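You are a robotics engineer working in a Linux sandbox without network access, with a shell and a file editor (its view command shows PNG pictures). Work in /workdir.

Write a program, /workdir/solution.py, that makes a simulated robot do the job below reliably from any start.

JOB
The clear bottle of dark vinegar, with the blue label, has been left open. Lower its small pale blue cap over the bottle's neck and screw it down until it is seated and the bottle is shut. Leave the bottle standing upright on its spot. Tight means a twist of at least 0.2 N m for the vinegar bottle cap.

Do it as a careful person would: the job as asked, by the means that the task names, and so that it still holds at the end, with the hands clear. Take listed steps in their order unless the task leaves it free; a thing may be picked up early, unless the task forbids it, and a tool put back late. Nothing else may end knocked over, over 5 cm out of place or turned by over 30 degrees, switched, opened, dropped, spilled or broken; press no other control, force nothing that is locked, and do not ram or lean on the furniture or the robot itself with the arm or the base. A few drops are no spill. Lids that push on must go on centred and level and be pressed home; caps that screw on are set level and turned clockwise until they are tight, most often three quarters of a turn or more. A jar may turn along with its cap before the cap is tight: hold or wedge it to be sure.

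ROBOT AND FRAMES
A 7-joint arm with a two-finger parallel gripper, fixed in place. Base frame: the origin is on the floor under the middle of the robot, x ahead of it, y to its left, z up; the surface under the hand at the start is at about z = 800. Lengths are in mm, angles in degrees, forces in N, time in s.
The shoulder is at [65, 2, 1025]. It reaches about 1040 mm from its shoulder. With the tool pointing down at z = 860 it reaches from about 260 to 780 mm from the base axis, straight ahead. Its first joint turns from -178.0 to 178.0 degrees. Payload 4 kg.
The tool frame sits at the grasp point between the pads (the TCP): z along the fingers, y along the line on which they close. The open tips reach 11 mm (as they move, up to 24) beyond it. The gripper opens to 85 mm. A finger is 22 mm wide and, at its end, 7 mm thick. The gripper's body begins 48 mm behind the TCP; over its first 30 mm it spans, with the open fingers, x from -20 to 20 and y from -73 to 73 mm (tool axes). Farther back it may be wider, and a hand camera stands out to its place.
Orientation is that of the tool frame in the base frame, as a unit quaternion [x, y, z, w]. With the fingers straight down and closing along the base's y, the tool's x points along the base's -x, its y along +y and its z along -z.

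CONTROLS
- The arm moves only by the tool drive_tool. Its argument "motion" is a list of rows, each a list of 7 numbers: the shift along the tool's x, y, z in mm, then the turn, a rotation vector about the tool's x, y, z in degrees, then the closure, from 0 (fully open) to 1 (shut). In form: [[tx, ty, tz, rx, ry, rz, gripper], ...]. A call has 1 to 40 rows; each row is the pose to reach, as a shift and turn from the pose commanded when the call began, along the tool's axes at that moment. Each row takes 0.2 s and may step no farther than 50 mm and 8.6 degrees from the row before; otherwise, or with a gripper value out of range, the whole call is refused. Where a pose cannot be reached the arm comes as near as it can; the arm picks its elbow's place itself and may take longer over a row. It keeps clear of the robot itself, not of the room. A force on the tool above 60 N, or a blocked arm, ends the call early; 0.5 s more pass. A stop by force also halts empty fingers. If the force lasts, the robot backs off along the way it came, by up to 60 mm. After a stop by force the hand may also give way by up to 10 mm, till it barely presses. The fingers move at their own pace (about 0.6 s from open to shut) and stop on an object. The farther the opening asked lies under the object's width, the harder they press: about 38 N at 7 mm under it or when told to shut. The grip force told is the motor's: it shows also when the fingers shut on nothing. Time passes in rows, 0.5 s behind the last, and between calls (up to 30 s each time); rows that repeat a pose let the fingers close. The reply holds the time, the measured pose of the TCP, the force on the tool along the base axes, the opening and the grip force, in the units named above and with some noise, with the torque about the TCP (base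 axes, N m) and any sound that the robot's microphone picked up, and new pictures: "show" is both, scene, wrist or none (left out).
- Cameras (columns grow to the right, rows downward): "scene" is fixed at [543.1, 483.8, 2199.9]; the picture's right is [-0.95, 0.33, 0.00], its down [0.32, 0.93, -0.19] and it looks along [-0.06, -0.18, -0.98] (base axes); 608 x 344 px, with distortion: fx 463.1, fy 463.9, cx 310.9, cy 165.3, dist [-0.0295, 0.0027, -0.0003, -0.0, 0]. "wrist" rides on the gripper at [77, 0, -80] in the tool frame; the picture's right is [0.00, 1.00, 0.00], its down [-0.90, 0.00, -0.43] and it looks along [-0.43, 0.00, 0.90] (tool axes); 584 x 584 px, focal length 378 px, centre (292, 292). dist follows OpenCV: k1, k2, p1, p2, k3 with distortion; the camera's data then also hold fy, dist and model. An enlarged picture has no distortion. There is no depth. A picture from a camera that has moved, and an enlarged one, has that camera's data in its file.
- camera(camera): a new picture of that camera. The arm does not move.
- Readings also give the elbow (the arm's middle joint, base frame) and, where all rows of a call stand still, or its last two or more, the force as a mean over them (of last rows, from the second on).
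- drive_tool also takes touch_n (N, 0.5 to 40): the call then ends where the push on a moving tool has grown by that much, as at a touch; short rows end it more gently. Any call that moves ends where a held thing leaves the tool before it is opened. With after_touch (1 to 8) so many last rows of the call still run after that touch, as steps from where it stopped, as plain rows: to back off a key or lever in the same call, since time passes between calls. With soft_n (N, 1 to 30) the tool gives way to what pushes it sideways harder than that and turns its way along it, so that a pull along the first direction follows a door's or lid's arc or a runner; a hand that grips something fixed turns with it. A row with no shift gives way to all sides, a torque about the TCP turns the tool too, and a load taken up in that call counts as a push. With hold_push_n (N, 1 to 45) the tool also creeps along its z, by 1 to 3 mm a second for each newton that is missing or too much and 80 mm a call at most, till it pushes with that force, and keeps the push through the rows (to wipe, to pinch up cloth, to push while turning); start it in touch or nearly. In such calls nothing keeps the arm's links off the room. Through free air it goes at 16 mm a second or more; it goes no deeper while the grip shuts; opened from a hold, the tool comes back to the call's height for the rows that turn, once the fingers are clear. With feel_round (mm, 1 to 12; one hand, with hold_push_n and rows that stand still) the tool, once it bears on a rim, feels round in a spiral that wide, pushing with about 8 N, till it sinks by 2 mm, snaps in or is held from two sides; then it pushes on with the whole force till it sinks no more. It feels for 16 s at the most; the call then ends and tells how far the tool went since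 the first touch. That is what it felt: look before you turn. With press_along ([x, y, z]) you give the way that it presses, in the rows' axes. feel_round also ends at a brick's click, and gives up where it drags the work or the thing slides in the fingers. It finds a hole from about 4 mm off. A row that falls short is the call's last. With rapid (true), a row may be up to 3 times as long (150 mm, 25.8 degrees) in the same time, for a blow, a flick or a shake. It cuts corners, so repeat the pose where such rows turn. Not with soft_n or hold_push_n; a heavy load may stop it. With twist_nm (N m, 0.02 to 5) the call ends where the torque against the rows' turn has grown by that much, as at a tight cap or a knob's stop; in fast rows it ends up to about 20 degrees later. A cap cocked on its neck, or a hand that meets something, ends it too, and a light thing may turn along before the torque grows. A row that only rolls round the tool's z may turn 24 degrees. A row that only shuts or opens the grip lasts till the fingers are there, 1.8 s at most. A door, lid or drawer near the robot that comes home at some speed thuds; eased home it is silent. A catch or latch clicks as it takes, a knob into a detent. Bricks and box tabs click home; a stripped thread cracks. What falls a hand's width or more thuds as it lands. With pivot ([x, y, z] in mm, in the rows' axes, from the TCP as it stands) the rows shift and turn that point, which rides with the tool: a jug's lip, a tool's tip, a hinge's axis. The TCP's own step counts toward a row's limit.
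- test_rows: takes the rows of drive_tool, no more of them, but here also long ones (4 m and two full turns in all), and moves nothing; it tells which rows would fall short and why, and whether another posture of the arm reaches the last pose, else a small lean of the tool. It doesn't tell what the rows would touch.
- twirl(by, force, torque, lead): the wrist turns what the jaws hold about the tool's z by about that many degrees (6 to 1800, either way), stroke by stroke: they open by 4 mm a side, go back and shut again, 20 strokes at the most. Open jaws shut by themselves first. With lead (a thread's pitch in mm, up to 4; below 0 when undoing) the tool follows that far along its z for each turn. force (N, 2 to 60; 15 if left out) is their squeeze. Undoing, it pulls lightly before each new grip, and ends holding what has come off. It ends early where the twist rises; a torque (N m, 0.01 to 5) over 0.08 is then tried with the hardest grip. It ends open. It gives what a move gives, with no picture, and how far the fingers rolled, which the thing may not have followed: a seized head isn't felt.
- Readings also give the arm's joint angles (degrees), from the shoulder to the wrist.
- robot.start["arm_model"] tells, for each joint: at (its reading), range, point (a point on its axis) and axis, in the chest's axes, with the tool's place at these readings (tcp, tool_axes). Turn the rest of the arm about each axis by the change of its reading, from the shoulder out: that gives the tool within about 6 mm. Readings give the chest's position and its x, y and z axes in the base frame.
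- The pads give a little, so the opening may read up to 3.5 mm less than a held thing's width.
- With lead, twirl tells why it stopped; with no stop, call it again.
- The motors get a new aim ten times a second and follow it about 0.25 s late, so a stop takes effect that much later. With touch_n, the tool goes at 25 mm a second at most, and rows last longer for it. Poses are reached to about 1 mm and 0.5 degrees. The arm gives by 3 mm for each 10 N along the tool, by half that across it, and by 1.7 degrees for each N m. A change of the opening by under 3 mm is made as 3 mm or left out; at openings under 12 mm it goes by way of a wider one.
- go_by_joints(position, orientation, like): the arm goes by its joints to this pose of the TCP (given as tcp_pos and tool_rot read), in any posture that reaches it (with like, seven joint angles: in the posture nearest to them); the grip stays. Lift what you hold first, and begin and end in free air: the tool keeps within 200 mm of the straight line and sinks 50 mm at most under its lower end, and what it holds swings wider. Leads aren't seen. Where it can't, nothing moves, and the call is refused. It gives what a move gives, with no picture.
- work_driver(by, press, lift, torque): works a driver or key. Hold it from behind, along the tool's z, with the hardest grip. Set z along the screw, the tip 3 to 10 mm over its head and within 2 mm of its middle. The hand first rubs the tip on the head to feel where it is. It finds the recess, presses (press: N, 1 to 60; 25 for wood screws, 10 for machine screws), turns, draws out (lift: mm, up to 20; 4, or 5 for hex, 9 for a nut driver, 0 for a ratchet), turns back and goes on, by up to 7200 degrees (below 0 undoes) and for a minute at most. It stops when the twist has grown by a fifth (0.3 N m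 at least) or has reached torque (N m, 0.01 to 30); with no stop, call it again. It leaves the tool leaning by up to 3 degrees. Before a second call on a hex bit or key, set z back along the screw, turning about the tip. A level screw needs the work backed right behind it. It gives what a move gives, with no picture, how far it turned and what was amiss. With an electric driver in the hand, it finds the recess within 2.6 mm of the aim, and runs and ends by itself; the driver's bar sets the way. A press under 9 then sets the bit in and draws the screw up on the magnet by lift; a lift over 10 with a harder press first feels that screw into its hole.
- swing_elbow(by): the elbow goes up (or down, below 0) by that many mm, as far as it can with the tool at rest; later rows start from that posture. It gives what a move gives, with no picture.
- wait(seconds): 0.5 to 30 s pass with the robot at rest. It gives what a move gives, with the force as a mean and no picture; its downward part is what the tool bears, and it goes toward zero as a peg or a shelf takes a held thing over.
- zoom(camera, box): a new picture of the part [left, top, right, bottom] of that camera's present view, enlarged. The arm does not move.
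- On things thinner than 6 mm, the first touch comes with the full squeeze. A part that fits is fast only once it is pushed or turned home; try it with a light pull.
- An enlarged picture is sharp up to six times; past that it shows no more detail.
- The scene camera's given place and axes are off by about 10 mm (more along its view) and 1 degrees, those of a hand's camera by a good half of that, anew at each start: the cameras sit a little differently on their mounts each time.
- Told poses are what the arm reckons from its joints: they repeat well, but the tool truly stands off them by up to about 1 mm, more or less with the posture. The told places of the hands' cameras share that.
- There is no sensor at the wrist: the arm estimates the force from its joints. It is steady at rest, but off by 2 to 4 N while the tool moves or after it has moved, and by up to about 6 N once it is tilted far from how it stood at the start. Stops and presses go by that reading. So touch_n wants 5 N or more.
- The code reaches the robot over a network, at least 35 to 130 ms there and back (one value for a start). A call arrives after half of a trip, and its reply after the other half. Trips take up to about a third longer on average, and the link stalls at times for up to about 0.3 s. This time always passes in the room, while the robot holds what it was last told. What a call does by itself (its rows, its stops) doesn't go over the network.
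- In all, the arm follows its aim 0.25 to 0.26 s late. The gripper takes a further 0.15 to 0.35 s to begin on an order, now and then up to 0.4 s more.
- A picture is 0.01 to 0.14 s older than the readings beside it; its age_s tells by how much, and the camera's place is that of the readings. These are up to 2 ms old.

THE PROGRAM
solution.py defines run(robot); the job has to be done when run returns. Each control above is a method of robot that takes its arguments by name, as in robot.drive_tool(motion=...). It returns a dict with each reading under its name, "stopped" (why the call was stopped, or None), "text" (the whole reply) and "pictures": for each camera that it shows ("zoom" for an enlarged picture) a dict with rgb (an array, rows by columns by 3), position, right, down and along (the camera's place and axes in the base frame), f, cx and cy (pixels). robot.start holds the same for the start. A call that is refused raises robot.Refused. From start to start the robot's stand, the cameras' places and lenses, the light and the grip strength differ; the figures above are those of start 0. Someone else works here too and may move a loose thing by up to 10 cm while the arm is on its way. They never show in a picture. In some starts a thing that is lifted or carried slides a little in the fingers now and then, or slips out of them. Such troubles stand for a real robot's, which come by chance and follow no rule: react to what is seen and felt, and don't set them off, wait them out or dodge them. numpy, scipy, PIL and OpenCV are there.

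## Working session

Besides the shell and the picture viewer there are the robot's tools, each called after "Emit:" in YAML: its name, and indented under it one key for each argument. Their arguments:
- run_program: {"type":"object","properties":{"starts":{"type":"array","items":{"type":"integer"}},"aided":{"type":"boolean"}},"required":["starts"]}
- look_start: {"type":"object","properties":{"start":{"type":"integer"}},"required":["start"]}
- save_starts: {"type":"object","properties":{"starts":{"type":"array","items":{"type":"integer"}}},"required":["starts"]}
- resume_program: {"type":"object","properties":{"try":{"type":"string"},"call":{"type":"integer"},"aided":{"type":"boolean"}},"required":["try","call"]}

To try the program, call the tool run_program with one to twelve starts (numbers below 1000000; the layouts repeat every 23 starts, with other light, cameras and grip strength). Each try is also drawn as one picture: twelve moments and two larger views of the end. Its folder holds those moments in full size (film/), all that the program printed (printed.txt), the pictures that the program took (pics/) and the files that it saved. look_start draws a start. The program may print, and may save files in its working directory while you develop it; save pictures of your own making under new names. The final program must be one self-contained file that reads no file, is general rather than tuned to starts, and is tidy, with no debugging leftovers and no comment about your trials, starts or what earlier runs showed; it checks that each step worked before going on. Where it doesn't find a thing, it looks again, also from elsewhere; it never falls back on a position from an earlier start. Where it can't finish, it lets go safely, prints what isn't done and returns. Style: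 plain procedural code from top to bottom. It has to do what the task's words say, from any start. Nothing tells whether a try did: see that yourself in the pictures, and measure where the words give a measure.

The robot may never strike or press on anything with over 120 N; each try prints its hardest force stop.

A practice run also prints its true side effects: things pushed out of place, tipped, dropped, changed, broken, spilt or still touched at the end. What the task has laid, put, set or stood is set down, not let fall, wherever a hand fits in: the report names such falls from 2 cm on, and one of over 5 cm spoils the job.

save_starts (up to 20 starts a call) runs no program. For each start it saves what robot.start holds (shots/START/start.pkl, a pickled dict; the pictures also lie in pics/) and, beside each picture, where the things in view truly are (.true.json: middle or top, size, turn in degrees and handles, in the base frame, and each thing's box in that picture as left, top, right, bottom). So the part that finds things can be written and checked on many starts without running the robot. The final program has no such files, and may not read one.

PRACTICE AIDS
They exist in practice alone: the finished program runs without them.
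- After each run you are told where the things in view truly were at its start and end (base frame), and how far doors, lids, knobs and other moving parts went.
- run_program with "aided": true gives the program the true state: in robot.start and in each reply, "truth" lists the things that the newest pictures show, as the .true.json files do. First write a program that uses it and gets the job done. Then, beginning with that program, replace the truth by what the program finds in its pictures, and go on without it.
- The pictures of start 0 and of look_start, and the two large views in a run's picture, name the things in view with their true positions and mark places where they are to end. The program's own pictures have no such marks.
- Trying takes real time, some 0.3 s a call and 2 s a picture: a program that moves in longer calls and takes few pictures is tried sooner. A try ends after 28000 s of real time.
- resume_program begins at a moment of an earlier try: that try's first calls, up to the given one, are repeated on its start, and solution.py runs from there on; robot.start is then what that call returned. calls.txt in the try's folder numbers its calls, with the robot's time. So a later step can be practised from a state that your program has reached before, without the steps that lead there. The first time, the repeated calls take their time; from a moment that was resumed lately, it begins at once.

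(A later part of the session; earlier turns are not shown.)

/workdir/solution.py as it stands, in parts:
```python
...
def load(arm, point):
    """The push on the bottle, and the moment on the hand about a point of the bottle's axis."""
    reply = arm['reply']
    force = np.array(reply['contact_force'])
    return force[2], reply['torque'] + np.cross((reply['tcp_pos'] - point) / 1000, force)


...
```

```bash
cd /workdir; ls; ls dev; wc dev/sol.py; cat dev/sol.py
```

```text
dev
pics
runs
shots
solution.py
start0
an1.py
an2.py
an3.py
ba.pkl
collect14.py
data.py
exp.py
f1.py
geo.py
idx.py
kin.py
lib.py
m.py
mont.py
scene0.png
scene1.png
sol.py
t1.py
t2.py
t3.py
t4.py
t5.py
t6.py
t7.py
t8.py
t9.py
v.png
v2.png
vis.py
wrap.py
wrist0.png
wrist1.png
  614  3384 26046 dev/sol.py
"""Screw the pale blue cap onto the open vinegar bottle, which stays where it stands.

Lengths are in mm, angles in degrees, forces in N. Things are found by colour and then
measured by fitting their outlines to the edges in enlarged pictures.
"""
import cv2
import numpy as np
from scipy.optimize import least_squares
from scipy.spatial.transform import Rotation

UP = np.array([0.0, 0.0, 1.0])
TABLE = 800.0                      # rough height of the counter; only guides the search
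SHOULDER = np.array([60.0, 0.0])   # the arm's shoulder, seen from above

CAP_HALF = 13.1                    # half the height of the cap's wall
NECK_RADIUS = 13.5
BODY_RADIUS = 31.0
BOTTLE_HEIGHT = 198.0
LABEL_DROP = 118.0                 # from the neck's rim down to the label's dark band

GRASP = np.array([0.0, 0.0, 12.0])  # point of the tool that is put on the cap's axis
TIPS = np.array([10.5, 0.0, 23.5])  # lowest edge of the nearly shut, leaning finger tips
GRASP_HEIGHT = 7.0                 # of that point over the cap's middle
TILT = 40.0                        # the bottle is out of reach of a hand that points down
STROKE = (40.0, 10.0)              # the hand's headings at the bottle, from the bottle's bearing
POSTURE = np.array([15, 10, -20, 100, 0, 45, -140])


class Unfinished(Exception):
    """The job cannot go on."""


class CapLost(Exception):
    """The cap is not where the hand expects it and has to be fetched anew."""


# ---------------------------------------------------------------- geometry

def unit(v):
    return v / np.linalg.norm(v, axis=-1, keepdims=True)


def heading(azimuth):
    return np.array([np.cos(np.radians(azimuth)), np.sin(np.radians(azimuth)), 0.0])


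def bearing(point):
    return np.degrees(np.arctan2(point[1] - SHOULDER[1], point[0] - SHOULDER[0]))


def angle_between(a, b):
    return np.degrees(np.arccos(np.clip(a @ b, -1, 1)))


def tool_axes(azimuth, tilt=TILT):
    """Fingers leaning from straight down toward the azimuth, closing level, camera beneath."""
    z = np.sin(np.radians(tilt)) * heading(azimuth) - np.cos(np.radians(tilt)) * UP
    y = heading(azimuth + 90)
    return np.column_stack([np.cross(y, z), y, z])


# ---------------------------------------------------------------- outlines

def outline(*curves):
    """Points and tangents of some curves."""
    return np.vstack(curves), np.vstack([unit(np.gradient(c, axis=0)) for c in curves])


def facing(eye, centre, axis):
    """Directions across the axis: toward the eye, and sideways."""
    side = unit(np.cross(axis, eye - centre))
    return np.cross(side, axis), side


def ring(front, side, start, end, count):
    angles = np.linspace(start, end, count)[:, None]
    return np.cos(angles) * front + np.sin(angles) * side


def pad_outline(point, axes):
    """Edges of the fully open finger pads."""
    edges = [((-11, 42.6, -22), (-11, 42.6, 6), 12), ((-6, 42.6, 11), (6, 42.6, 11), 8),
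             ((11, 44, 7.85), (11, 48, 7.85), 8), ((11, 44, -22), (11, 44, 5), 12),
             ((11, 49.1, -22), (11, 49.1, 5), 12), ((11, 45, -26.3), (11, 48.5, -26.3), 6)]
    return outline(*[point + (np.linspace(a, b, n) * [1, s, 1] - GRASP) @ axes.T
                     for s in (-1, 1) for a, b, n in edges])


def neck_outline(eye, top, walls=True):
    front, side = facing(eye, top, UP)
    curves = [top + NECK_RADIUS * ring(front, side, -np.pi, 0.97 * np.pi, 60)]
    if walls:
        edge = np.arccos(NECK_RADIUS / ((eye - top) @ front))
        for out in NECK_RADIUS * ring(front, side, -edge, edge, 2):
            curves.append(top + out - np.linspace(2, 16, 16)[:, None] * UP)
    return outline(*curves)


def cap_outline(eye, middle, axis):
    """The slightly tapered cap with its domed top; the axis points out of the top."""
    front, side = facing(eye, middle, axis)
    foot, top = middle - CAP_HALF * axis, middle + CAP_HALF * axis
    distance = (eye - middle) @ front
    edge = np.arccos(min(18 / distance, 0.9))
    curves = [foot + 18.2 * ring(front, side, -0.88 * edge, 0.88 * edge, 24),
              top + 16.5 * ring(front, side, -1.2, 1.2, 20)]
    curves += [np.linspace(foot + axis + 18.4 * out, top - 3.2 * axis + 17.7 * out, 14)
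               for out in ring(front, side, -edge, edge, 2)]
    if (eye - foot) @ axis < 0:
        curves.append(foot + 18.2 * ring(-front, side, -1.2, 1.2, 20))
    else:
        across = np.sin(np.linspace(-1.2, 1.2, 20))[:, None]
        depth = np.sqrt(1 - across ** 2)
        dome = 0.8
        behind = np.clip((eye - top) @ axis / distance * 16.5 / (2 * dome), -depth, depth)
        curves.append(top + 16.5 * (across * side - behind * front)
                      + dome * (depth ** 2 - behind ** 2) * axis)
    return outline(*curves)


# ---------------------------------------------------------------- pictures

def make_view(picture, mount=np.zeros(6)):
    """A picture with its camera's pose, corrected by the shift and turn of its mount."""
    told = Rotation.from_matrix(np.column_stack([picture[k] for k in ('right', 'down', 'along')]))
    return dict(picture, eye=picture['position'] + told.apply(mount[:3]),
                axes=(told * Rotation.from_rotvec(mount[3:], degrees=True)).as_matrix())


def project(view, points):
    local = (points - view['eye']) @ view['axes']
    flat = local[..., :2] / np.maximum(local[..., 2:], 1)
    return flat * view['f'] + [view['cx'] - 0.5, view['cy'] - 0.5]


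def draw(view, shape):
    """Pixels and pixel normals of an outline."""
    points, tangents = shape
    pixels = project(view, points)
    along = unit(project(view, points + 0.05 * tangents) - pixels)
    return pixels, along[:, ::-1] * [1, -1]


def sample(image, pixels, outside=0.0):
    pixels = pixels.astype(np.float32)
    return cv2.remap(image, pixels[..., 0], pixels[..., 1], cv2.INTER_LINEAR, borderValue=[outside] * 4)


def tones(view, blur):
    return cv2.GaussianBlur(np.log(view['rgb'].astype(np.float32) + 15), (0, 0), blur)


def tints(view):
    """How much bluer and how much greener than the picture's greys each pixel is."""
    red, green, blue = cv2.split(tones(view, 1))
    tint = np.dstack([blue - red, green - (red + blue) / 2])
    some = tint[::3, ::3].reshape(-1, 2)
    cast = np.zeros(2, np.float32)
    for width in (0.25, 0.15, 0.1):
        greys = some[np.abs(some - cast).max(1) < width]
        cast = np.median(greys, 0) if len(greys) else cast
    return cv2.split(tint - cast)


def cap_colour(view):
    blue, green = tints(view)
    return np.exp(-((blue - 0.22) / 0.13) ** 4 - ((green - 0.02) / 0.05) ** 4)


def label_colour(view):
    blue, green = tints(view)
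    return np.clip((blue - 0.25) / 0.2, 0, 1) * (np.abs(green) < 0.15)


def slide(view, shapes, across, deep, step):
    """For each outline, the shift that lays it best along the picture's edges, and its score."""
    middle = shapes[0][0].mean(0)
    distance = np.linalg.norm(middle - view['eye'])
    ray = (middle - view['eye']) / distance
    grain = step * view['f'] / distance
    image = tones(view, max(0.7, 0.35 * grain))
    dx, dy = cv2.Sobel(image, -1, 1, 0) / 8, cv2.Sobel(image, -1, 0, 1) / 8
    xx, yy, xy = (dx * dx).sum(2), (dy * dy).sum(2), (dx * dy).sum(2)
    power = xx + yy + max(3 * np.median(xx + yy), 1e-5)
    field = cv2.GaussianBlur(np.dstack([(xx - yy) / power, 2 * xy / power]), (0, 0), max(0.6, 0.5 * grain))

    right = unit(np.cross(view['axes'][:, 1], ray))
    steps = np.arange(-across, across + step / 2, step)
    grid = (steps[:, None, None] * right + steps[:, None] * np.cross(ray, right)).reshape(-1, 3)
    depth_step = step * distance / np.linalg.norm(shapes[0][0] - middle, axis=1).max()
    count = round(deep / depth_step)
    shifts = [grid + k * depth_step * ray for k in range(-count, count + 1)]
    found = []
    for shape in shapes:
        nx, ny = draw(view, shape)[1].T
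        wanted = np.column_stack([nx * nx - ny * ny, 2 * nx * ny]) / len(nx)
        scores = np.concatenate([np.tensordot(sample(field, project(view, shape[0] + s[:, None])), wanted)
                                 for s in shifts])
        found.append((np.vstack(shifts)[scores.argmax()], scores.max()))
    return found


def nearest_edges(image, pixels, normals, reach):
    """The strongest edge along each normal, and whether there is one."""
    offsets = np.arange(-np.ceil(reach) - 2, np.ceil(reach) + 2.1, 0.5)
    lines = pixels[:, None] + offsets[:, None] * normals[:, None]
    along = normals[:, None, ::-1] * [1, -1]
    profile = np.mean([sample(image, lines + k * along, np.nan) for k in range(-2, 3)], 0)
    slope = np.nan_to_num(np.linalg.norm(profile[:, 2:] - profile[:, :-2], axis=2))
    before, here, after, offsets = slope[:, :-2], slope[:, 1:-1], slope[:, 2:], offsets[2:-2]
    peaks = here * (here > before) * (here >= after)
    best = np.arange(len(pixels)), (peaks * np.exp(-0.5 * (offsets / reach) ** 2)).argmax(1)
    bend = np.minimum(before - 2 * here + after, -1e-9)[best]
    seen = peaks[best] > 0.012
    offset = np.where(seen, offsets[best[1]] + 0.25 * (before - after)[best] / bend, 0)
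    return pixels + offset[:, None] * normals, seen


def fit(view, drawing, guess, spread, first_reach):
    """Refine the numbers that drawing() takes; also the share of the outline that lies on edges."""
    image = tones(view, 0.8)
    numbers = guess
    for reach in np.geomspace(max(first_reach, 3), 2, 6):
        pixels, normals = drawing(numbers)
        edges, seen = nearest_edges(image, pixels, normals, reach)

        def misses(x):
            return ((drawing(x)[0] - edges) * normals).sum(1) * seen

        def cost(x):
            miss = misses(x) * 4 / reach
            return np.r_[np.sign(miss) * np.sqrt(np.log1p(miss ** 2)), (x - guess) / spread]

        numbers = least_squares(cost, numbers, max_nfev=12).x
    return numbers, np.mean(seen & (np.abs(misses(numbers)) < 1.2))


def pixels_per_mm(view, point):
    return view['f'] / ((point - view['eye']) @ view['axes'][:, 2])


def fit_neck(view, guess, across, deep):
    """The middle of the neck's rim, or None."""
    step = max(0.7, across / 25)
    (shift, score), = slide(view, [neck_outline(view['eye'], guess)], across, deep, step)
    top, share = fit(view, lambda x: draw(view, neck_outline(view['eye'], x, walls=False)),
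                     guess + shift, np.full(3, 20.0), 1.2 * step * pixels_per_mm(view, guess))
    note('neck', top, score, share)
    return top if score > 0.4 and share > 0.65 else None


def fit_cap(view, guess, axes, across, deep):
    """The cap's middle and its axis, which lies near one of the given ones; or None."""
    step = max(0.7, across / 15)
    slid = slide(view, [cap_outline(view['eye'], guess, axis) for axis in axes], across, deep, step)
    best, best_share = None, 0.65
    for k in np.argsort([-score for _, score in slid])[:3]:
        def axis(x):
            return Rotation.from_rotvec(x[3:], degrees=True).apply(axes[k])

        x, share = fit(view, lambda x: draw(view, cap_outline(view['eye'], x[:3], axis(x))),
                       np.r_[guess + slid[k][0], 0, 0, 0], np.array([20, 20, 20, 8, 8, 8]),
                       1.5 * step * pixels_per_mm(view, guess))
        note('cap', x[:3], axis(x), slid[k][1], share)
        if share > best_share:
            best, best_share = (x[:3], axis(x)), share
    return best


def cap_spots(view):
    """Places on the counter with a patch of the cap's colour and size, likeliest first."""
    x, y = np.meshgrid(np.arange(-200, 950, 3.0), np.arange(-900, 900, 3.0))
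    ground = np.dstack([x, y, np.full_like(x, TABLE + 30)])
    radius = 3 * np.hypot(*np.mgrid[-15:16, -15:16])
    disc, around = radius < 14, (radius > 32) & (radius < 45)
    score = cv2.filter2D(sample(cap_colour(view), project(view, ground)), -1,
                         disc / disc.sum() - 1.5 * around / around.sum())
    peaks = (score == cv2.dilate(score, np.ones((21, 21)))) & (score > 0.3)
    return ground[peaks][np.argsort(-score[peaks])]


def neck_spots(view):
    """Places where a neck would be if a dark blue patch were the bottle's label, likeliest first."""
    mask = cv2.morphologyEx((label_colour(view) > 0.7).astype(np.uint8), cv2.MORPH_CLOSE, np.ones((9, 9)))
    _, _, boxes, centres = cv2.connectedComponentsWithStats(mask)
    spots = []
    for box, (u, v) in zip(boxes[1:], centres[1:]):
        ray = view['axes'] @ [(u - view['cx']) / view['f'], (v - view['cy']) / view['f'], 1]
        depth = (TABLE + BOTTLE_HEIGHT - LABEL_DROP - view['eye'][2]) / min(ray[2], -1e-3)
        area = box[4] * (depth / view['f']) ** 2
        if depth < 900 and 300 < area < 5000:
            label = view['eye'] + depth * ray
            spots.append((abs(np.log(area / 1400)),
                          label + 0.8 * BODY_RADIUS * unit(ray * [1, 1, 0]) + LABEL_DROP * UP))
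    return [spot for _, spot in sorted(spots, key=lambda s: s[0])]


def label_band(view, neck):
    """The label's dark band, unwrapped degree by degree; NaN where it is not in view."""
    out = np.array([heading(a) for a in range(360)])
    points = neck + BODY_RADIUS * out - np.arange(LABEL_DROP - 12, LABEL_DROP + 10)[:, None, None] * UP
    band = sample(label_colour(view), project(view, points), np.nan)
    band[:, out @ facing(view['eye'], neck, UP)[0] < 0.55] = np.nan
    return band


def label_turn(before, now):
    """How far the bottle has turned clockwise between two bands."""
    turns = np.arange(-30, 61)
    gaps = [np.abs(before - np.roll(now, turn, 1)) for turn in turns]
    return turns[np.argmin([(np.nansum(gap) + 10) / (np.isfinite(gap).sum() + 10) for gap in gaps])]


# ---------------------------------------------------------------- the arm

def hand_pose(arm):
    axes = Rotation.from_quat(arm['reply']['tool_rot']).as_matrix()
    return arm['reply']['tcp_pos'] + axes @ GRASP, axes


def drive(arm, poses, **options):
    """Run through poses of the grasp point, reckoned from the pose last aimed at."""
    point, axes = arm['aim']
    rows = [np.r_[axes.T @ (p - point), Rotation.from_matrix(axes.T @ a).as_rotvec(degrees=True),
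                  arm['closure']].tolist() for p, a in poses]
    arm['reply'] = arm['robot'].drive_tool(motion=rows, pivot=GRASP.tolist(), **options)
    arm['aim'] = hand_pose(arm) if arm['reply']['stopped'] else poses[-1]
    if arm['holding'] and arm['reply']['opening'] < 28:
        raise CapLost('the cap slipped out of the fingers')
    return arm['reply']['stopped']


def path(start, end, step, turn=6.0):
    rotation = Rotation.from_matrix(end[1] @ start[1].T).as_rotvec()
    count = int(max(np.linalg.norm(end[0] - start[0]) / step, np.degrees(np.linalg.norm(rotation)) / turn)) + 1
    return [(start[0] + k * (end[0] - start[0]), Rotation.from_rotvec(k * rotation).as_matrix() @ start[1])
            for k in np.arange(1, count + 1) / count]


def move(arm, point, axes, step=35.0, within=6.0, **options):
    """A straight move through free air, repeated till the hand is near enough."""
    for _ in range(5):
        arm['aim'] = hand_pose(arm)
        poses = path(arm['aim'], (point, axes), step)[:38]
        stopped = drive(arm, poses + poses[-1:] * 2, **options)
        miss = np.linalg.norm(hand_pose(arm)[0] - point)
        if stopped and miss > 6:
            raise Unfinished(f'the arm was stopped on its way ({stopped})')
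        if miss < within:
            return
    if miss > 6:
        raise Unfinished('the arm does not reach its goal')


def rise(arm, height):
    point, axes = hand_pose(arm)
    if point[2] < height:
        move(arm, np.r_[point[:2], height], axes)


def set_opening(arm, opening):
    arm['closure'], arm['holding'] = 1 - opening / 85, False
    drive(arm, [arm['aim']])


def grip_cap(arm):
    set_opening(arm, 0)
    if not 31 < arm['reply']['opening'] < 40:
        raise CapLost('the fingers missed the cap')
    arm['holding'] = True


def look(arm, camera='wrist'):
    picture = arm['robot'].camera(camera=camera)['pictures'][camera]
    return dict(make_view(picture, arm['mounts'][camera]), camera=camera)


def enlarge(arm, view, point, half_width):
    """An enlarged picture of the surroundings of a point."""
    size = np.array(view['rgb'].shape[1::-1])
    width = int(np.clip(2 * half_width * pixels_per_mm(view, point), 60, size.min()))
    corner = np.clip(project(view, point) - width / 2, 0, size - width).astype(int)
    reply = arm['robot'].zoom(camera=view['camera'], box=[*corner.tolist(), *(corner + width).tolist()])
    return make_view(reply['pictures']['zoom'], arm['mounts'][view['camera']])


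# ---------------------------------------------------------------- finding things

def calibrate(arm, view):
    """Find how the wrist camera sits on its mount from the open fingers in its picture."""
    shape = pad_outline(*hand_pose(arm))
    told = make_view(view)
    (shift, score), = slide(told, [shape], 21, 21, 0.7)
    mount, share = fit(view, lambda x: draw(make_view(view, x), shape), np.r_[-shift @ told['axes'], 0, 0, 0],
                       np.array([8, 8, 8, 0.6, 0.6, 0.6]), 6)
    note('mount', mount, score, share)
    if share > 0.75:
        arm['mounts']['wrist'] = mount
    return share > 0.75


def spot_neck(arm, view):
    for spot in neck_spots(view)[:3]:
        neck = fit_neck(enlarge(arm, view, spot, 55), spot, 32, 60)
        if neck is not None:
            return neck
    return None


def survey(arm):
    """Look along the counter till the camera is calibrated and the bottle's open neck is found."""
    calibrated, neck = False, None
    for way, azimuth in ((35, 65), (25, 45), (45, 85), (0, 20), (-30, -10), (65, 105)):
        axes = tool_axes(azimuth, 35)
        position = 480 * heading(way) + (TABLE + 330) * UP
        try:
            arm['reply'] = arm['robot'].go_by_joints(
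                position=(position - axes @ GRASP).tolist(), orientation=Rotation.from_matrix(axes).as_quat().tolist(),
                like=(POSTURE + [way - 35, 0, 0, 0, 0, 0, 0]).tolist())
        except arm['robot'].Refused:
            continue
        move(arm, position, axes)
        view = look(arm)
        calibrated = calibrated or calibrate(arm, view)
        if neck is None:
            neck = spot_neck(arm, dict(make_view(view, arm['mounts']['wrist']), camera='wrist'))
        if calibrated and neck is not None:
            return neck
    raise Unfinished('the open bottle was not found' if calibrated else 'the wrist camera could not be calibrated')


def spot_cap(arm, camera, near=None):
    view = look(arm, camera)
    spots = cap_spots(view)
    if near is not None:
        spots = sorted((s for s in spots if np.linalg.norm(s - near) < 170), key=lambda s: np.linalg.norm(s - near))
    for spot in spots[:3]:
        cap = fit_cap(enlarge(arm, view, spot, 50), spot, [UP], 20, 50)
        if cap is not None:
            return cap
    return None


def find_cap(arm):
    """Look from above, and then with the hand's camera from one place after another."""
    cap = spot_cap(arm, 'scene')
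    for way in (20, 45, -5, -30):
        if cap is not None:
            break
        rise(arm, TABLE + 280)
        move(arm, 450 * heading(way) + (TABLE + 280) * UP, tool_axes(way + 60, 5))
        cap = spot_cap(arm, 'wrist') or spot_cap(arm, 'scene')
    if cap is None:
        raise Unfinished('the cap was not found')
    return cap


def cap_at_hand(arm, view, pitches=(0, -6, 6, -12, 12, -18, 18), offset=-GRASP_HEIGHT * UP):
    """The cap between or just ahead of the fingers, or None."""
    point, axes = hand_pose(arm)
    leans = [Rotation.from_rotvec(pitch * axes[:, 1], degrees=True).apply(UP) for pitch in pitches]
    return fit_cap(view, point + offset, leans, 9, 9)


# ---------------------------------------------------------------- the steps

def pick_cap(arm):
    """Close in on the cap, looking again at each stage, and lift it."""
    set_opening(arm, 72)
    middle, _ = find_cap(arm)
    middle[2] = TABLE + 30
    axes = tool_axes(bearing(middle) + 70)
    stand_off = middle + GRASP_HEIGHT * UP - 190 * axes[:, 2]
    move(arm, np.r_[stand_off[:2], max(stand_off[2], hand_pose(arm)[0][2] - 60)], axes)
    back = 190
    for _ in range(8):
        move(arm, middle + GRASP_HEIGHT * UP - back * axes[:, 2], axes, step=25)
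        if back > 100:
            cap = spot_cap(arm, 'wrist', middle)
        else:
            view = look(arm)
            cap = fit_cap(enlarge(arm, view, middle, 36), middle, [UP], 10, 10)
        if cap is None and back > 100:
            raise CapLost('the cap is no longer where it was seen')
        if cap is None:
            back = 190
            continue
        if back < 100:
            break
        back = 50 if np.linalg.norm(cap[0] - middle) < 45 else 190
        middle = cap[0]
        axes = tool_axes(bearing(middle) + 70)
    else:
        raise CapLost('the cap does not keep still')
    point = cap[0] + GRASP_HEIGHT * UP
    move(arm, point, axes, step=12, within=1.0)
    cap = cap_at_hand(arm, look(arm), [0])
    if cap is None:
        raise CapLost('the cap is not between the fingers')
    point = cap[0] + GRASP_HEIGHT * UP
    if np.linalg.norm(point - hand_pose(arm)[0]) > 1.2:
        move(arm, point, axes, within=1.0)
    grip_cap(arm)
    move(arm, point + 60 * UP, axes, step=20)


def level_pose(arm, cap, foot, azimuth):
    """The hand's pose that holds the cap level with its lower end at the given point."""
    point, axes = hand_pose(arm)
    offset, axis = (cap[0] - CAP_HALF * cap[1] - point) @ axes, cap[1] @ axes
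    tilt = np.clip(np.degrees(np.arctan2(-axis[0], -axis[2])), TILT - 10, TILT + 15)
    level = tool_axes(azimuth, tilt)
    return foot - level @ offset, level


def held_cap(arm, view):
    cap = cap_at_hand(arm, view)
    if cap is None:
        raise Unfinished('the cap cannot be made out in the fingers')
    return cap


def put_cap_on(arm, neck):
    """Carry the cap to the bottle and lower it over the neck. Returns the neck's place."""
    azimuth = bearing(neck) + STROKE[0]
    rise(arm, neck[2] + 50)
    move(arm, neck - 130 * heading(bearing(neck) + 20) + 90 * UP, tool_axes(bearing(neck) + 20))
    view = look(arm)
    seen = fit_neck(enlarge(arm, view, neck, 40), neck, 15, 25)
    neck = spot_neck(arm, view) if seen is None else seen
    if neck is None:
        raise Unfinished('the bottle is no longer in view')
    azimuth = bearing(neck) + STROKE[0] - 5
    cap = held_cap(arm, view)
    for attempt in range(6):
        move(arm, *level_pose(arm, cap, neck + 20 * UP, azimuth), step=25)
        close = enlarge(arm, look(arm), neck + 14 * UP, 42)
        cap, seen = held_cap(arm, close), fit_neck(close, neck, 9, 10)
        if seen is None:
            continue
        neck = seen
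        point, axes = level_pose(arm, cap, neck, azimuth)
        move(arm, point + 3 * UP, axes, step=10, within=0.45)
        note('over', hand_pose(arm)[0] - point)
        arm['aim'] = hand_pose(arm)
        drive(arm, path(arm['aim'], (point - 26 * UP, axes), 2), touch_n=6)
        depth = point[2] - hand_pose(arm)[0][2]
        note('depth', depth)
        if depth > 15:
            drive(arm, [(hand_pose(arm)[0], axes)] * 2)
            set_opening(arm, 47)
            return neck
        move(arm, point + 6 * UP, axes, step=10)
        cap = held_cap(arm, look(arm))
    raise Unfinished('the cap does not go over the neck')


def pressed(point, azimuth, push, aside=np.zeros(3), contact=GRASP):
    """The pose to aim at so that the yielding arm pushes straight down on a point with a force."""
    place = point - tool_axes(azimuth) @ (contact - GRASP)
    return place + aside - push * (0.18 * heading(azimuth) + 1.17 * UP), tool_axes(azimuth, TILT - 0.115 * push)


def load(arm, point):
    """The push on the bottle, and the moment on the hand about a point of the bottle's axis."""
    reply = arm['reply']
    force = np.array(reply['contact_force'])
    return force[2], reply['torque'] + np.cross((reply['tcp_pos'] - point) / 1000, force)


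def inspect(arm, neck, middle):
    """Bring the open hand round to the start of a stroke and measure the cap and the label."""
    move(arm, middle + GRASP_HEIGHT * UP, tool_axes(bearing(neck) + STROKE[0]), within=2)
    view = look(arm)
    cap = cap_at_hand(arm, view, [0])
    if cap is None or angle_between(cap[1], UP) > 6:
        raise Unfinished('the cap does not sit level on the neck')
    return cap[0], label_band(view, np.r_[cap[0][:2], neck[2]])


def run_down(arm, neck):
    """Turn the cap stroke by stroke till the bottle, held by a light push, starts to turn along."""
    first, last = bearing(neck) + np.array(STROKE)
    middle, band = inspect(arm, neck, neck - 6 * UP)
    for stroke in range(30):
        point = middle + GRASP_HEIGHT * UP
        move(arm, point, tool_axes(first), within=0.6)
        arm['aim'] = point, tool_axes(first)
        grip_cap(arm)
        poses = [pressed(point, first, push) for push in (4, 8, 11, 11)]
        poses += [pressed(point, azimuth, 11) for azimuth in np.linspace(first, last, 9)[1:]]
        drive(arm, poses + poses[-1:])
        note('stroke', stroke, *load(arm, point - BOTTLE_HEIGHT * UP), hand_pose(arm)[0] - point)
        drive(arm, [pressed(point, last, push) for push in (6, 2, 0, 0)])
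        set_opening(arm, 47)
        middle, now = inspect(arm, neck, middle)
        note('after', middle - neck, label_turn(band, now))
        if label_turn(band, now) > 5:
            return middle, band
    raise Unfinished('the cap turns without seating')


def note(*words):
    print(*[np.round(w, 2) if isinstance(w, (np.ndarray, np.floating, float)) else w for w in words])


def run(robot):
    arm = {'robot': robot, 'reply': robot.start, 'closure': 0.0, 'holding': False,
           'mounts': {'wrist': np.zeros(6), 'scene': np.zeros(6)}}
    neck = survey(arm)
    pick_cap(arm)
    neck = put_cap_on(arm, neck)
    middle, band = run_down(arm, neck)
    note('STATE', arm['mounts']['wrist'], neck, middle)
```

```bash
cd /workdir; cat dev/exp.py; echo ------; cat dev/wrap.py; echo -----; cat dev/an3.py; ls runs
```

```text
def run(robot):
    arm = {'robot': robot, 'reply': robot.start, 'closure': 1-47/85, 'holding': False,
           'mounts': {'wrist': np.array([7.38,-1.51,8.32,.47,.44,-.19]), 'scene': np.zeros(6)}}
    neck=np.array([557.35,619.01,998.29]);middle=np.array([557.06,616.59,989.59])
    first, last = bearing(neck) + np.array(STROKE)
    middle,band=inspect(arm,neck,middle)
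    for mode in ('a','a','a','end','twist'):
        N=47
        top=middle+13.5*UP;foot=top-203*UP;az=first
        rise(arm,top[2]+26)
        set_opening(arm,26)
        p,a=pressed(top,last,0,contact=TIPS)
        move(arm,p+6*UP,a,within=.8);arm['aim']=p+6*UP,a
        base=[]
        for t in np.linspace(last,first,9)[1:]:
            drive(arm,[pressed(top+6*UP,t,0,contact=TIPS)]);base.append(load(arm,foot)[1])
        m0=np.mean(base,0);note('free',arm['reply']['opening'],m0,np.std(base,0))
        p,a=pressed(top,az,0,contact=TIPS)
        move(arm,p+4*UP,a,within=.5);arm['aim']=p+4*UP,a
        drive(arm,[pressed(top,az,n,contact=TIPS) for n in (0,5,12,18,24,24,24)]);note('press',*load(arm,foot),hand_pose(arm)[0]-p,arm['reply']['opening'])
        aside=np.zeros(3)
        for i in range(3):
            m=load(arm,foot)[1]-m0;aside[:2]+=np.clip(-1.5*np.array([-m[1],m[0]]),-1,1)
            drive(arm,[pressed(top,az,24,aside,TIPS)]*2)
        note('centre',aside,*load(arm,foot))
        poses=[pressed(top,az,n,aside,TIPS) for n in np.linspace(24,N,4)[1:]]
        poses+=[pressed(top,az-t,N,aside,TIPS) for t in np.arange(0,18.1,2)]
        if mode=='a':
            poses+=[pressed(top,az-18,n,aside,TIPS) for n in [N,*np.linspace(N,25,4)[1:],25]]
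            drive(arm,poses);note('turned',N,*load(arm,foot),hand_pose(arm)[0]-p,arm['reply']['opening'])
            out=[]
            for t in np.linspace(az-18,last,9)[1:]:
                drive(arm,[pressed(top,t,25,aside,TIPS)]);f,m=load(arm,foot);out.append([f,*(m-m0)])
            note('slip',np.mean(out,0),np.std(out,0))
            drive(arm,[pressed(top,last,n,aside*max(n,0)/18,TIPS) for n in (18,12,6,0,-6,-6)])
        else:
            drive(arm,poses,**({'twist_nm':.28} if mode=='twist' else {}));note(mode,*load(arm,foot),hand_pose(arm)[0]-p,arm['reply']['text'][:400])
            for i in range(3):
                arm['aim']=hand_pose(arm);drive(arm,[(arm['aim'][0]+max(load(arm,foot)[0]*1.17,6)*k/4*UP,arm['aim'][1]) for k in (1,2,3,4,4)]);note('ease',*load(arm,foot),hand_pose(arm)[0]-p)
                if load(arm,foot)[0]<3:break
        set_opening(arm,47)
        move(arm,hand_pose(arm)[0],tool_axes(first))
        middle,now=inspect(arm,neck,middle);note('after',middle-neck,label_turn(band,now))
------


# ---- development wrapper
import pickle as _pk, traceback as _tb
_LOG = []; _NOTES = []
class _Rec:
    def __init__(s, robot): s.r = robot; s.start = robot.start; s.Refused = robot.Refused
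    def __getattr__(s, n):
        def f(**kw):
            r = getattr(s.r, n)(**kw); _LOG.append((n, kw, {k: v for k, v in r.items() if k != 'pictures'}))
            if r.get('stopped') or r.get('sound'): note('  !', n, r.get('stopped'), r.get('sound', ''))
            return r
        return f
def _truth():
    if not _LOG: return ''
    t = {x['name']: x for x in _LOG[-1][2].get('truth') or []}
    return ' '.join('%s[%d %d %d y%d t%d]' % (k[0], *t[n]['centre'], t[n]['yaw'], t[n]['tilt']) for k, n in (('c', 'vinegar bottle cap'), ('b', 'vinegar bottle')) if n in t)
def note(*words):
    np.set_printoptions(suppress=True)
    _NOTES.append('%d ' % len(_LOG) + ' '.join(str(np.round(w, 2) if isinstance(w, (np.ndarray, np.floating, float)) else w) for w in words) + ' ' + _truth())
_run = run
def run(robot):
    try: _run(_Rec(robot))
    except Exception: print(_tb.format_exc()[-600:])
    finally:
        _pk.dump(_LOG, open('log.pkl', 'wb')); open('notes.txt', 'w').write('\n'.join(_NOTES) + '\n')
-----
from data import *;from sol import *
np.set_printoptions(suppress=True,linewidth=200,precision=2)
for run in sys.argv[1:]:
    L=pickle.load(open(f'runs/{run}/log.pkl','rb'))
    for i,(n,kw,r) in enumerate(L):
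        if 'tcp_pos' not in r or r['contact_force'][2]<9:continue
        p,R=pose(r);az=np.degrees(np.arctan2(R[1,2],R[0,2]));c=truth(r,'vinegar bottle cap');b=truth(r,'vinegar bottle')
        F=np.array(r['contact_force']);tip=p+R@TIPS;T=r['torque']+np.cross((p-tip)/1000,F);h=heading(az);y=heading(az+90)
        print(i+1,'az%.1f tilt%.2f roll%.2f'%(az,np.degrees(np.arccos(-R[2,2])),np.degrees(R[2,1])),'tip',np.round(tip,1),'F h%.1f y%.1f z%.1f'%(F@h,F@y,F[2]),'T h%.2f y%.2f z%.2f'%(T@h,T@y,T[2]),r['joint angles'][2],r['joint angles'][4])
002_start1
004_start2
005_start2
006_start2
007_start2
008_start2
009_start2
010_start2
011_start2
012_start2
013_start2
014_start0
014_start1
014_start10
014_start11
014_start12
014_start3
014_start4
014_start5
014_start6
014_start7
014_start8
014_start9
015_start1
016_start1
017_start1
```

```bash
cd /workdir; grep -c hold_push runs/*/calls.txt; ls runs/013_start2; grep hold_push runs/*/calls.txt | cut -c1-60,400-520 | head -20; grep -v ' cap ' runs/016_start1/notes.txt | cut -c1-170
```

```text
runs/004_start2/calls.txt:0
runs/005_start2/calls.txt:0
runs/006_start2/calls.txt:0
runs/007_start2/calls.txt:0
runs/008_start2/calls.txt:0
runs/009_start2/calls.txt:0
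runs/010_start2/calls.txt:0
runs/011_start2/calls.txt:0
runs/012_start2/calls.txt:0
runs/013_start2/calls.txt:0
runs/014_start0/calls.txt:0
runs/014_start1/calls.txt:0
runs/014_start10/calls.txt:0
runs/014_start11/calls.txt:0
runs/014_start12/calls.txt:0
runs/014_start3/calls.txt:0
runs/014_start4/calls.txt:0
runs/014_start5/calls.txt:0
runs/014_start6/calls.txt:0
runs/014_start7/calls.txt:0
runs/014_start8/calls.txt:0
runs/014_start9/calls.txt:0
runs/015_start1/calls.txt:0
runs/016_start1/calls.txt:0
runs/017_start1/calls.txt:0
calls.txt
film
film.png
log.pkl
pics
printed.txt
solution.py
7 free 20.4 0.0 [-0.54  0.04  0.13] c[557 616 990 y31 t0] b[557 616 899 y-47 t0]
8 press 0 1.0 [-0.7  -0.25 -0.05] [-0.23  0.45  0.62] 20.4 c[557 616 990 y31 t0] b[557 616 899 y-47 t0]
9 press 5 5.4 [-0.79 -0.12 -0.05] [-0.25  0.25  0.33] 20.4 c[557 616 990 y31 t0] b[557 616 899 y-47 t0]
10 press 12 12.4 [-0.91  0.15  0.03] [-0.5   0.15  0.13] 20.4 c[557 616 990 y31 t0] b[557 616 899 y-47 t0]
11 press 22 21.7 [-0.94  0.24 -0.05] [-0.58  0.15 -0.46] 20.8 c[557 616 990 y31 t0] b[557 616 899 y-47 t0]
12 centre [0.29 1.   0.  ] 21.7 [-0.71  0.14 -0.06] c[557 616 990 y31 t0] b[557 616 899 y-47 t0]
13 centre [0.46 1.85 0.  ] 21.1 [-0.27 -0.08  0.01] c[557 616 990 y31 t0] b[557 616 899 y-47 t0]
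14 centre [0.37 2.17 0.  ] 21.1 [-0.27 -0.04  0.01] c[557 616 990 y31 t0] b[557 616 899 y-47 t0]
16 turned 22 16.7 [-0.   -0.35  0.01] [-0.94  1.43 -0.05] 20.8 c[557 618 990 y24 t0] b[557 618 899 y-53 t0]
21 after [-1.08 -0.98 -8.34] 6 c[556 618 990 y24 t0] b[556 618 899 y-53 t0]
26 free 20.4 -1.0 [-0.41  0.48  0.01] c[556 618 990 y24 t0] b[556 618 899 y-53 t0]
27 press 0 0.7 [-0.49  0.48  0.14] [ 0.24 -0.51  0.47] 20.4 c[556 618 990 y24 t0] b[556 618 899 y-53 t0]
28 press 5 5.4 [-0.44  0.48  0.18] [ 0.01 -0.6   0.19] 20.4 c[556 618 990 y24 t0] b[556 618 899 y-53 t0]
29 press 12 12.0 [-0.62  0.51  0.14] [-0.11 -0.71 -0.01] 20.4 c[556 618 990 y24 t0] b[556 618 899 y-53 t0]
30 press 22 20.6 [-0.7   0.32  0.05] [-0.6  -0.85 -0.14] 20.4 c[556 618 990 y24 t0] b[556 618 899 y-53 t0]
31 centre [0.38 0.85 0.  ] 20.8 [-0.58  0.2   0.02] c[556 618 990 y24 t0] b[556 618 899 y-53 t0]
32 centre [0.62 1.54 0.  ] 20.8 [-0.36 -0.16 -0.01] c[557 618 990 y24 t0] b[557 618 899 y-53 t0]
33 centre [0.43 1.97 0.  ] 20.9 [-0.03 -0.13  0.03] c[557 618 990 y24 t0] b[556 618 899 y-53 t0]
35 turned 35 17.5 [-0.53 -0.13 -0.08] [-0.18  0.1  -0.35] 20.8 c[557 619 990 y16 t0] b[557 619 899 y-54 t0]
40 after [-0.97 -0.14 -8.53] 8 c[557 619 990 y16 t0] b[557 619 899 y-54 t0]
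47 free 20.4 -1.8 [-0.69  0.03 -0.11] c[557 619 990 y16 t0] b[557 619 899 y-54 t0]
48 press 0 -0.6 [-0.54 -0.02  0.11] [-0.3  -0.64  0.75] 20.4 c[557 619 990 y16 t0] b[557 619 899 y-54 t0]
49 press 5 4.6 [-0.7   0.06  0.11] [-0.38 -0.77  0.43] 20.4 c[557 619 990 y16 t0] b[557 619 899 y-54 t0]
50 press 12 11.7 [-0.87  0.17  0.15] [-0.46 -0.8   0.21] 20.4 c[557 619 990 y16 t0] b[557 619 899 y-54 t0]
51 press 22 20.5 [-0.96  0.22  0.06] [-0.61 -1.16 -0.14] 20.4 c[557 618 990 y16 t0] b[557 618 899 y-54 t0]
52 centre [0.26 1.   0.  ] 21.1 [-0.68  0.19  0.08] c[557 619 990 y16 t0] b[557 619 899 y-54 t0]
53 centre [0.49 1.82 0.  ] 21.2 [-0.43  0.02  0.08] c[557 619 990 y16 t0] b[557 619 899 y-54 t0]
54 centre [0.51 2.33 0.  ] 21.4 [-0.43  0.06  0.09] c[557 619 990 y16 t0] b[557 619 899 y-54 t0]
56 turned 45 15.6 [ 0.03 -0.1   0.17] [-0.94 -0.1  -0.25] 20.4 c[557 619 990 y12 t0] b[557 619 899 y-55 t0]
61 after [-0.96 -0.34 -8.18] 9 c[557 619 990 y12 t0] b[557 619 899 y-55 t0]
68 free 19.9 -0.7 [-0.17 -0.07  0.01] c[557 619 990 y12 t0] b[557 619 899 y-55 t0]
69 press 0 0.9 [-0.23 -0.04 -0.02] [0.21 0.34 0.31] 19.9 c[557 619 990 y12 t0] b[557 619 899 y-55 t0]
70 press 5 5.2 [-0.62  0.13  0.02] [0.17 0.24 0.11] 19.9 c[557 619 990 y12 t0] b[557 619 899 y-55 t0]
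71 press 12 11.5 [-0.63 -0.   -0.06] [ 0.18  0.21 -0.11] 19.9 c[557 619 990 y12 t0] b[557 619 899 y-55 t0]
72 press 22 20.9 [-0.8   0.14 -0.04] [ 0.01  0.1  -0.22] 20.4 c[557 619 990 y12 t0] b[557 619 899 y-55 t0]
73 centre [0.17 0.96 0.  ] 20.7 [-0.43  0.01 -0.02] c[557 619 990 y12 t0] b[557 619 899 y-55 t0]
74 centre [0.18 1.47 0.  ] 21.0 [-0.14 -0.14 -0.  ] c[557 619 990 y12 t0] b[557 619 899 y-55 t0]
75 centre [0.01 1.65 0.  ] 21.0 [-0.05 -0.18 -0.02] c[557 619 990 y12 t0] b[557 619 899 y-55 t0]
77 turned 45 16.9 [-0.38  0.18  0.13] [-0.08  0.7  -0.56] 20.4 c[557 619 990 y9 t0] b[557 619 899 y-56 t0]
82 after [-0.58 -0.34 -8.26] 10 c[557 619 990 y10 t0] b[557 619 899 y-56 t0]
```

```bash
cd /workdir; grep -c hold_push runs/*/solution.py; head -5 runs/016_start1/calls.txt; cat runs/016_start1/solution.py | sed -n '615,660p'; python3 - <<'E'
import pickle
L=pickle.load(open('runs/016_start1/log.pkl','rb'))
for i in (13,14,15): print(L[i][2]['text'][:700]); print('---')
E
```

```text
runs/004_start2/solution.py:0
runs/005_start2/solution.py:0
runs/006_start2/solution.py:3
runs/007_start2/solution.py:0
runs/008_start2/solution.py:2
runs/009_start2/solution.py:5
runs/010_start2/solution.py:2
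runs/011_start2/solution.py:2
runs/012_start2/solution.py:2
runs/013_start2/solution.py:2
runs/014_start0/solution.py:2
runs/014_start1/solution.py:2
runs/014_start10/solution.py:2
runs/014_start11/solution.py:2
runs/014_start12/solution.py:2
runs/014_start3/solution.py:2
runs/014_start4/solution.py:2
runs/014_start5/solution.py:2
runs/014_start6/solution.py:2
runs/014_start7/solution.py:2
runs/014_start8/solution.py:2
runs/014_start9/solution.py:2
runs/015_start1/solution.py:0
runs/016_start1/solution.py:0
runs/017_start1/solution.py:0
1 11.4 s go_by_joints
2 12.6 s drive_tool
3 12.7 s camera
4 14.5 s zoom
5 16.0 s drive_tool

def run(robot):
    arm = {'robot': robot, 'reply': robot.start, 'closure': 1-47/85, 'holding': False,
           'mounts': {'wrist': np.array([7.38,-1.51,8.32,.47,.44,-.19]), 'scene': np.zeros(6)}}
    neck=np.array([557.35,619.01,998.29]);middle=np.array([557.06,616.59,989.59])
    first, last = bearing(neck) + np.array(STROKE)
    middle,band=inspect(arm,neck,middle)
    for N in (22,35,45,45):
        top=middle+13.5*UP;foot=top-203*UP;az=first-5
        rise(arm,top[2]+26)
        set_opening(arm,20)
        p,a=pressed(top,az,0,contact=TIPS)
        move(arm,p+5*UP,a,within=.6);arm['aim']=p+5*UP,a
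        note('free',arm['reply']['opening'],*load(arm,foot))
        for n in (0,5,12,22):
            drive(arm,[pressed(top,az,n,contact=TIPS)]*3);note('press',n,*load(arm,foot),hand_pose(arm)[0]-p,arm['reply']['opening'])
        aside=np.zeros(3)
        for i in range(3):
            m=load(arm,foot)[1];aside[:2]+=np.clip(-1.2*np.array([-m[1],m[0]]),-1,1)
            drive(arm,[pressed(top,az,22,aside,TIPS)]*2);note('centre',aside,*load(arm,foot))
        look(arm)
        poses=[pressed(top,az,n,aside,TIPS) for n in np.linspace(22,N,4)[1:]]
        poses+=[pressed(top,az-t,N,aside,TIPS) for t in np.arange(0,16.1,2)]
        poses+=[pressed(top,az-16,n,aside,TIPS) for n in [N,*np.linspace(N,18,4)[1:],18]]
        drive(arm,poses);note('turned',N,*load(arm,foot),hand_pose(arm)[0]-p,arm['reply']['opening'])
        drive(arm,[pressed(top,az-16,n,aside*max(n,0)/18,TIPS) for n in (12,6,0,-6,-6)])
        set_opening(arm,47)
        move(arm,hand_pose(arm)[0],tool_axes(first))
        middle,now=inspect(arm,neck,middle);note('after',middle-neck,label_turn(band,now))


# ---- development wrapper
import pickle as _pk, traceback as _tb
_LOG = []; _NOTES = []
class _Rec:
    def __init__(s, robot): s.r = robot; s.start = robot.start; s.Refused = robot.Refused
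    def __getattr__(s, n):
        def f(**kw):
            r = getattr(s.r, n)(**kw); _LOG.append((n, kw, {k: v for k, v in r.items() if k != 'pictures'}))
            if r.get('stopped') or r.get('sound'): note('  !', n, r.get('stopped'), r.get('sound', ''))
            return r
        return f
def _truth():
    if not _LOG: return ''
    t = {x['name']: x for x in _LOG[-1][2].get('truth') or []}
    return ' '.join('%s[%d %d %d y%d t%d]' % (k[0], *t[n]['centre'], t[n]['yaw'], t[n]['tilt']) for k, n in (('c', 'vinegar bottle cap'), ('b', 'vinegar bottle')) if n in t)
clock: 180.1
tcp_pos: [555.9, 609.3, 1028.2]
tool_rot: [-0.645, 0.687, 0.223, 0.248]
contact_force: [-1.2, 1.3, 21.1]
torque: [0.16, 0.21, 0.02]
opening: 20.8
gripper_force: 0.9
joint angles: [42.1, 49.8, 3.8, 45.3, -34.4, 59.6, -123.0]
elbow: [301.9, 212.0, 1296.0]
joints allow a turn about the tool's z of: [60.0, -330.0]
chest position: [-0.4, -0.2, 1024.7]
chest axes: [[1.0, 0.0, 0.0004], [0.0, 1.0, 0.0005], [-0.0004, -0.0005, 1.0]]
---
taken
---
clock: 184.1
tcp_pos: [553.5, 610.7, 1028.3]
tool_rot: [-0.543, 0.769, 0.192, 0.276]
contact_force: [-2.0, 0.3, 16.7]
torque: [0.15, 0.05, 0.02]
opening: 20.8
gripper_force: 0.6
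joint angles: [49.6, 44.4, 10.9, 56.6, -33.0, 47.1, -137.9]
elbow: [254.8, 221.0, 1325.0]
joints allow a turn about the tool's z of: [40.0, -360.0]
chest position: [-0.4, -0.2, 1024.7]
chest axes: [[1.0, 0.0, 0.0004], [0.0, 1.0, 0.0004], [-0.0004, -0.0004, 1.0]]
---
```

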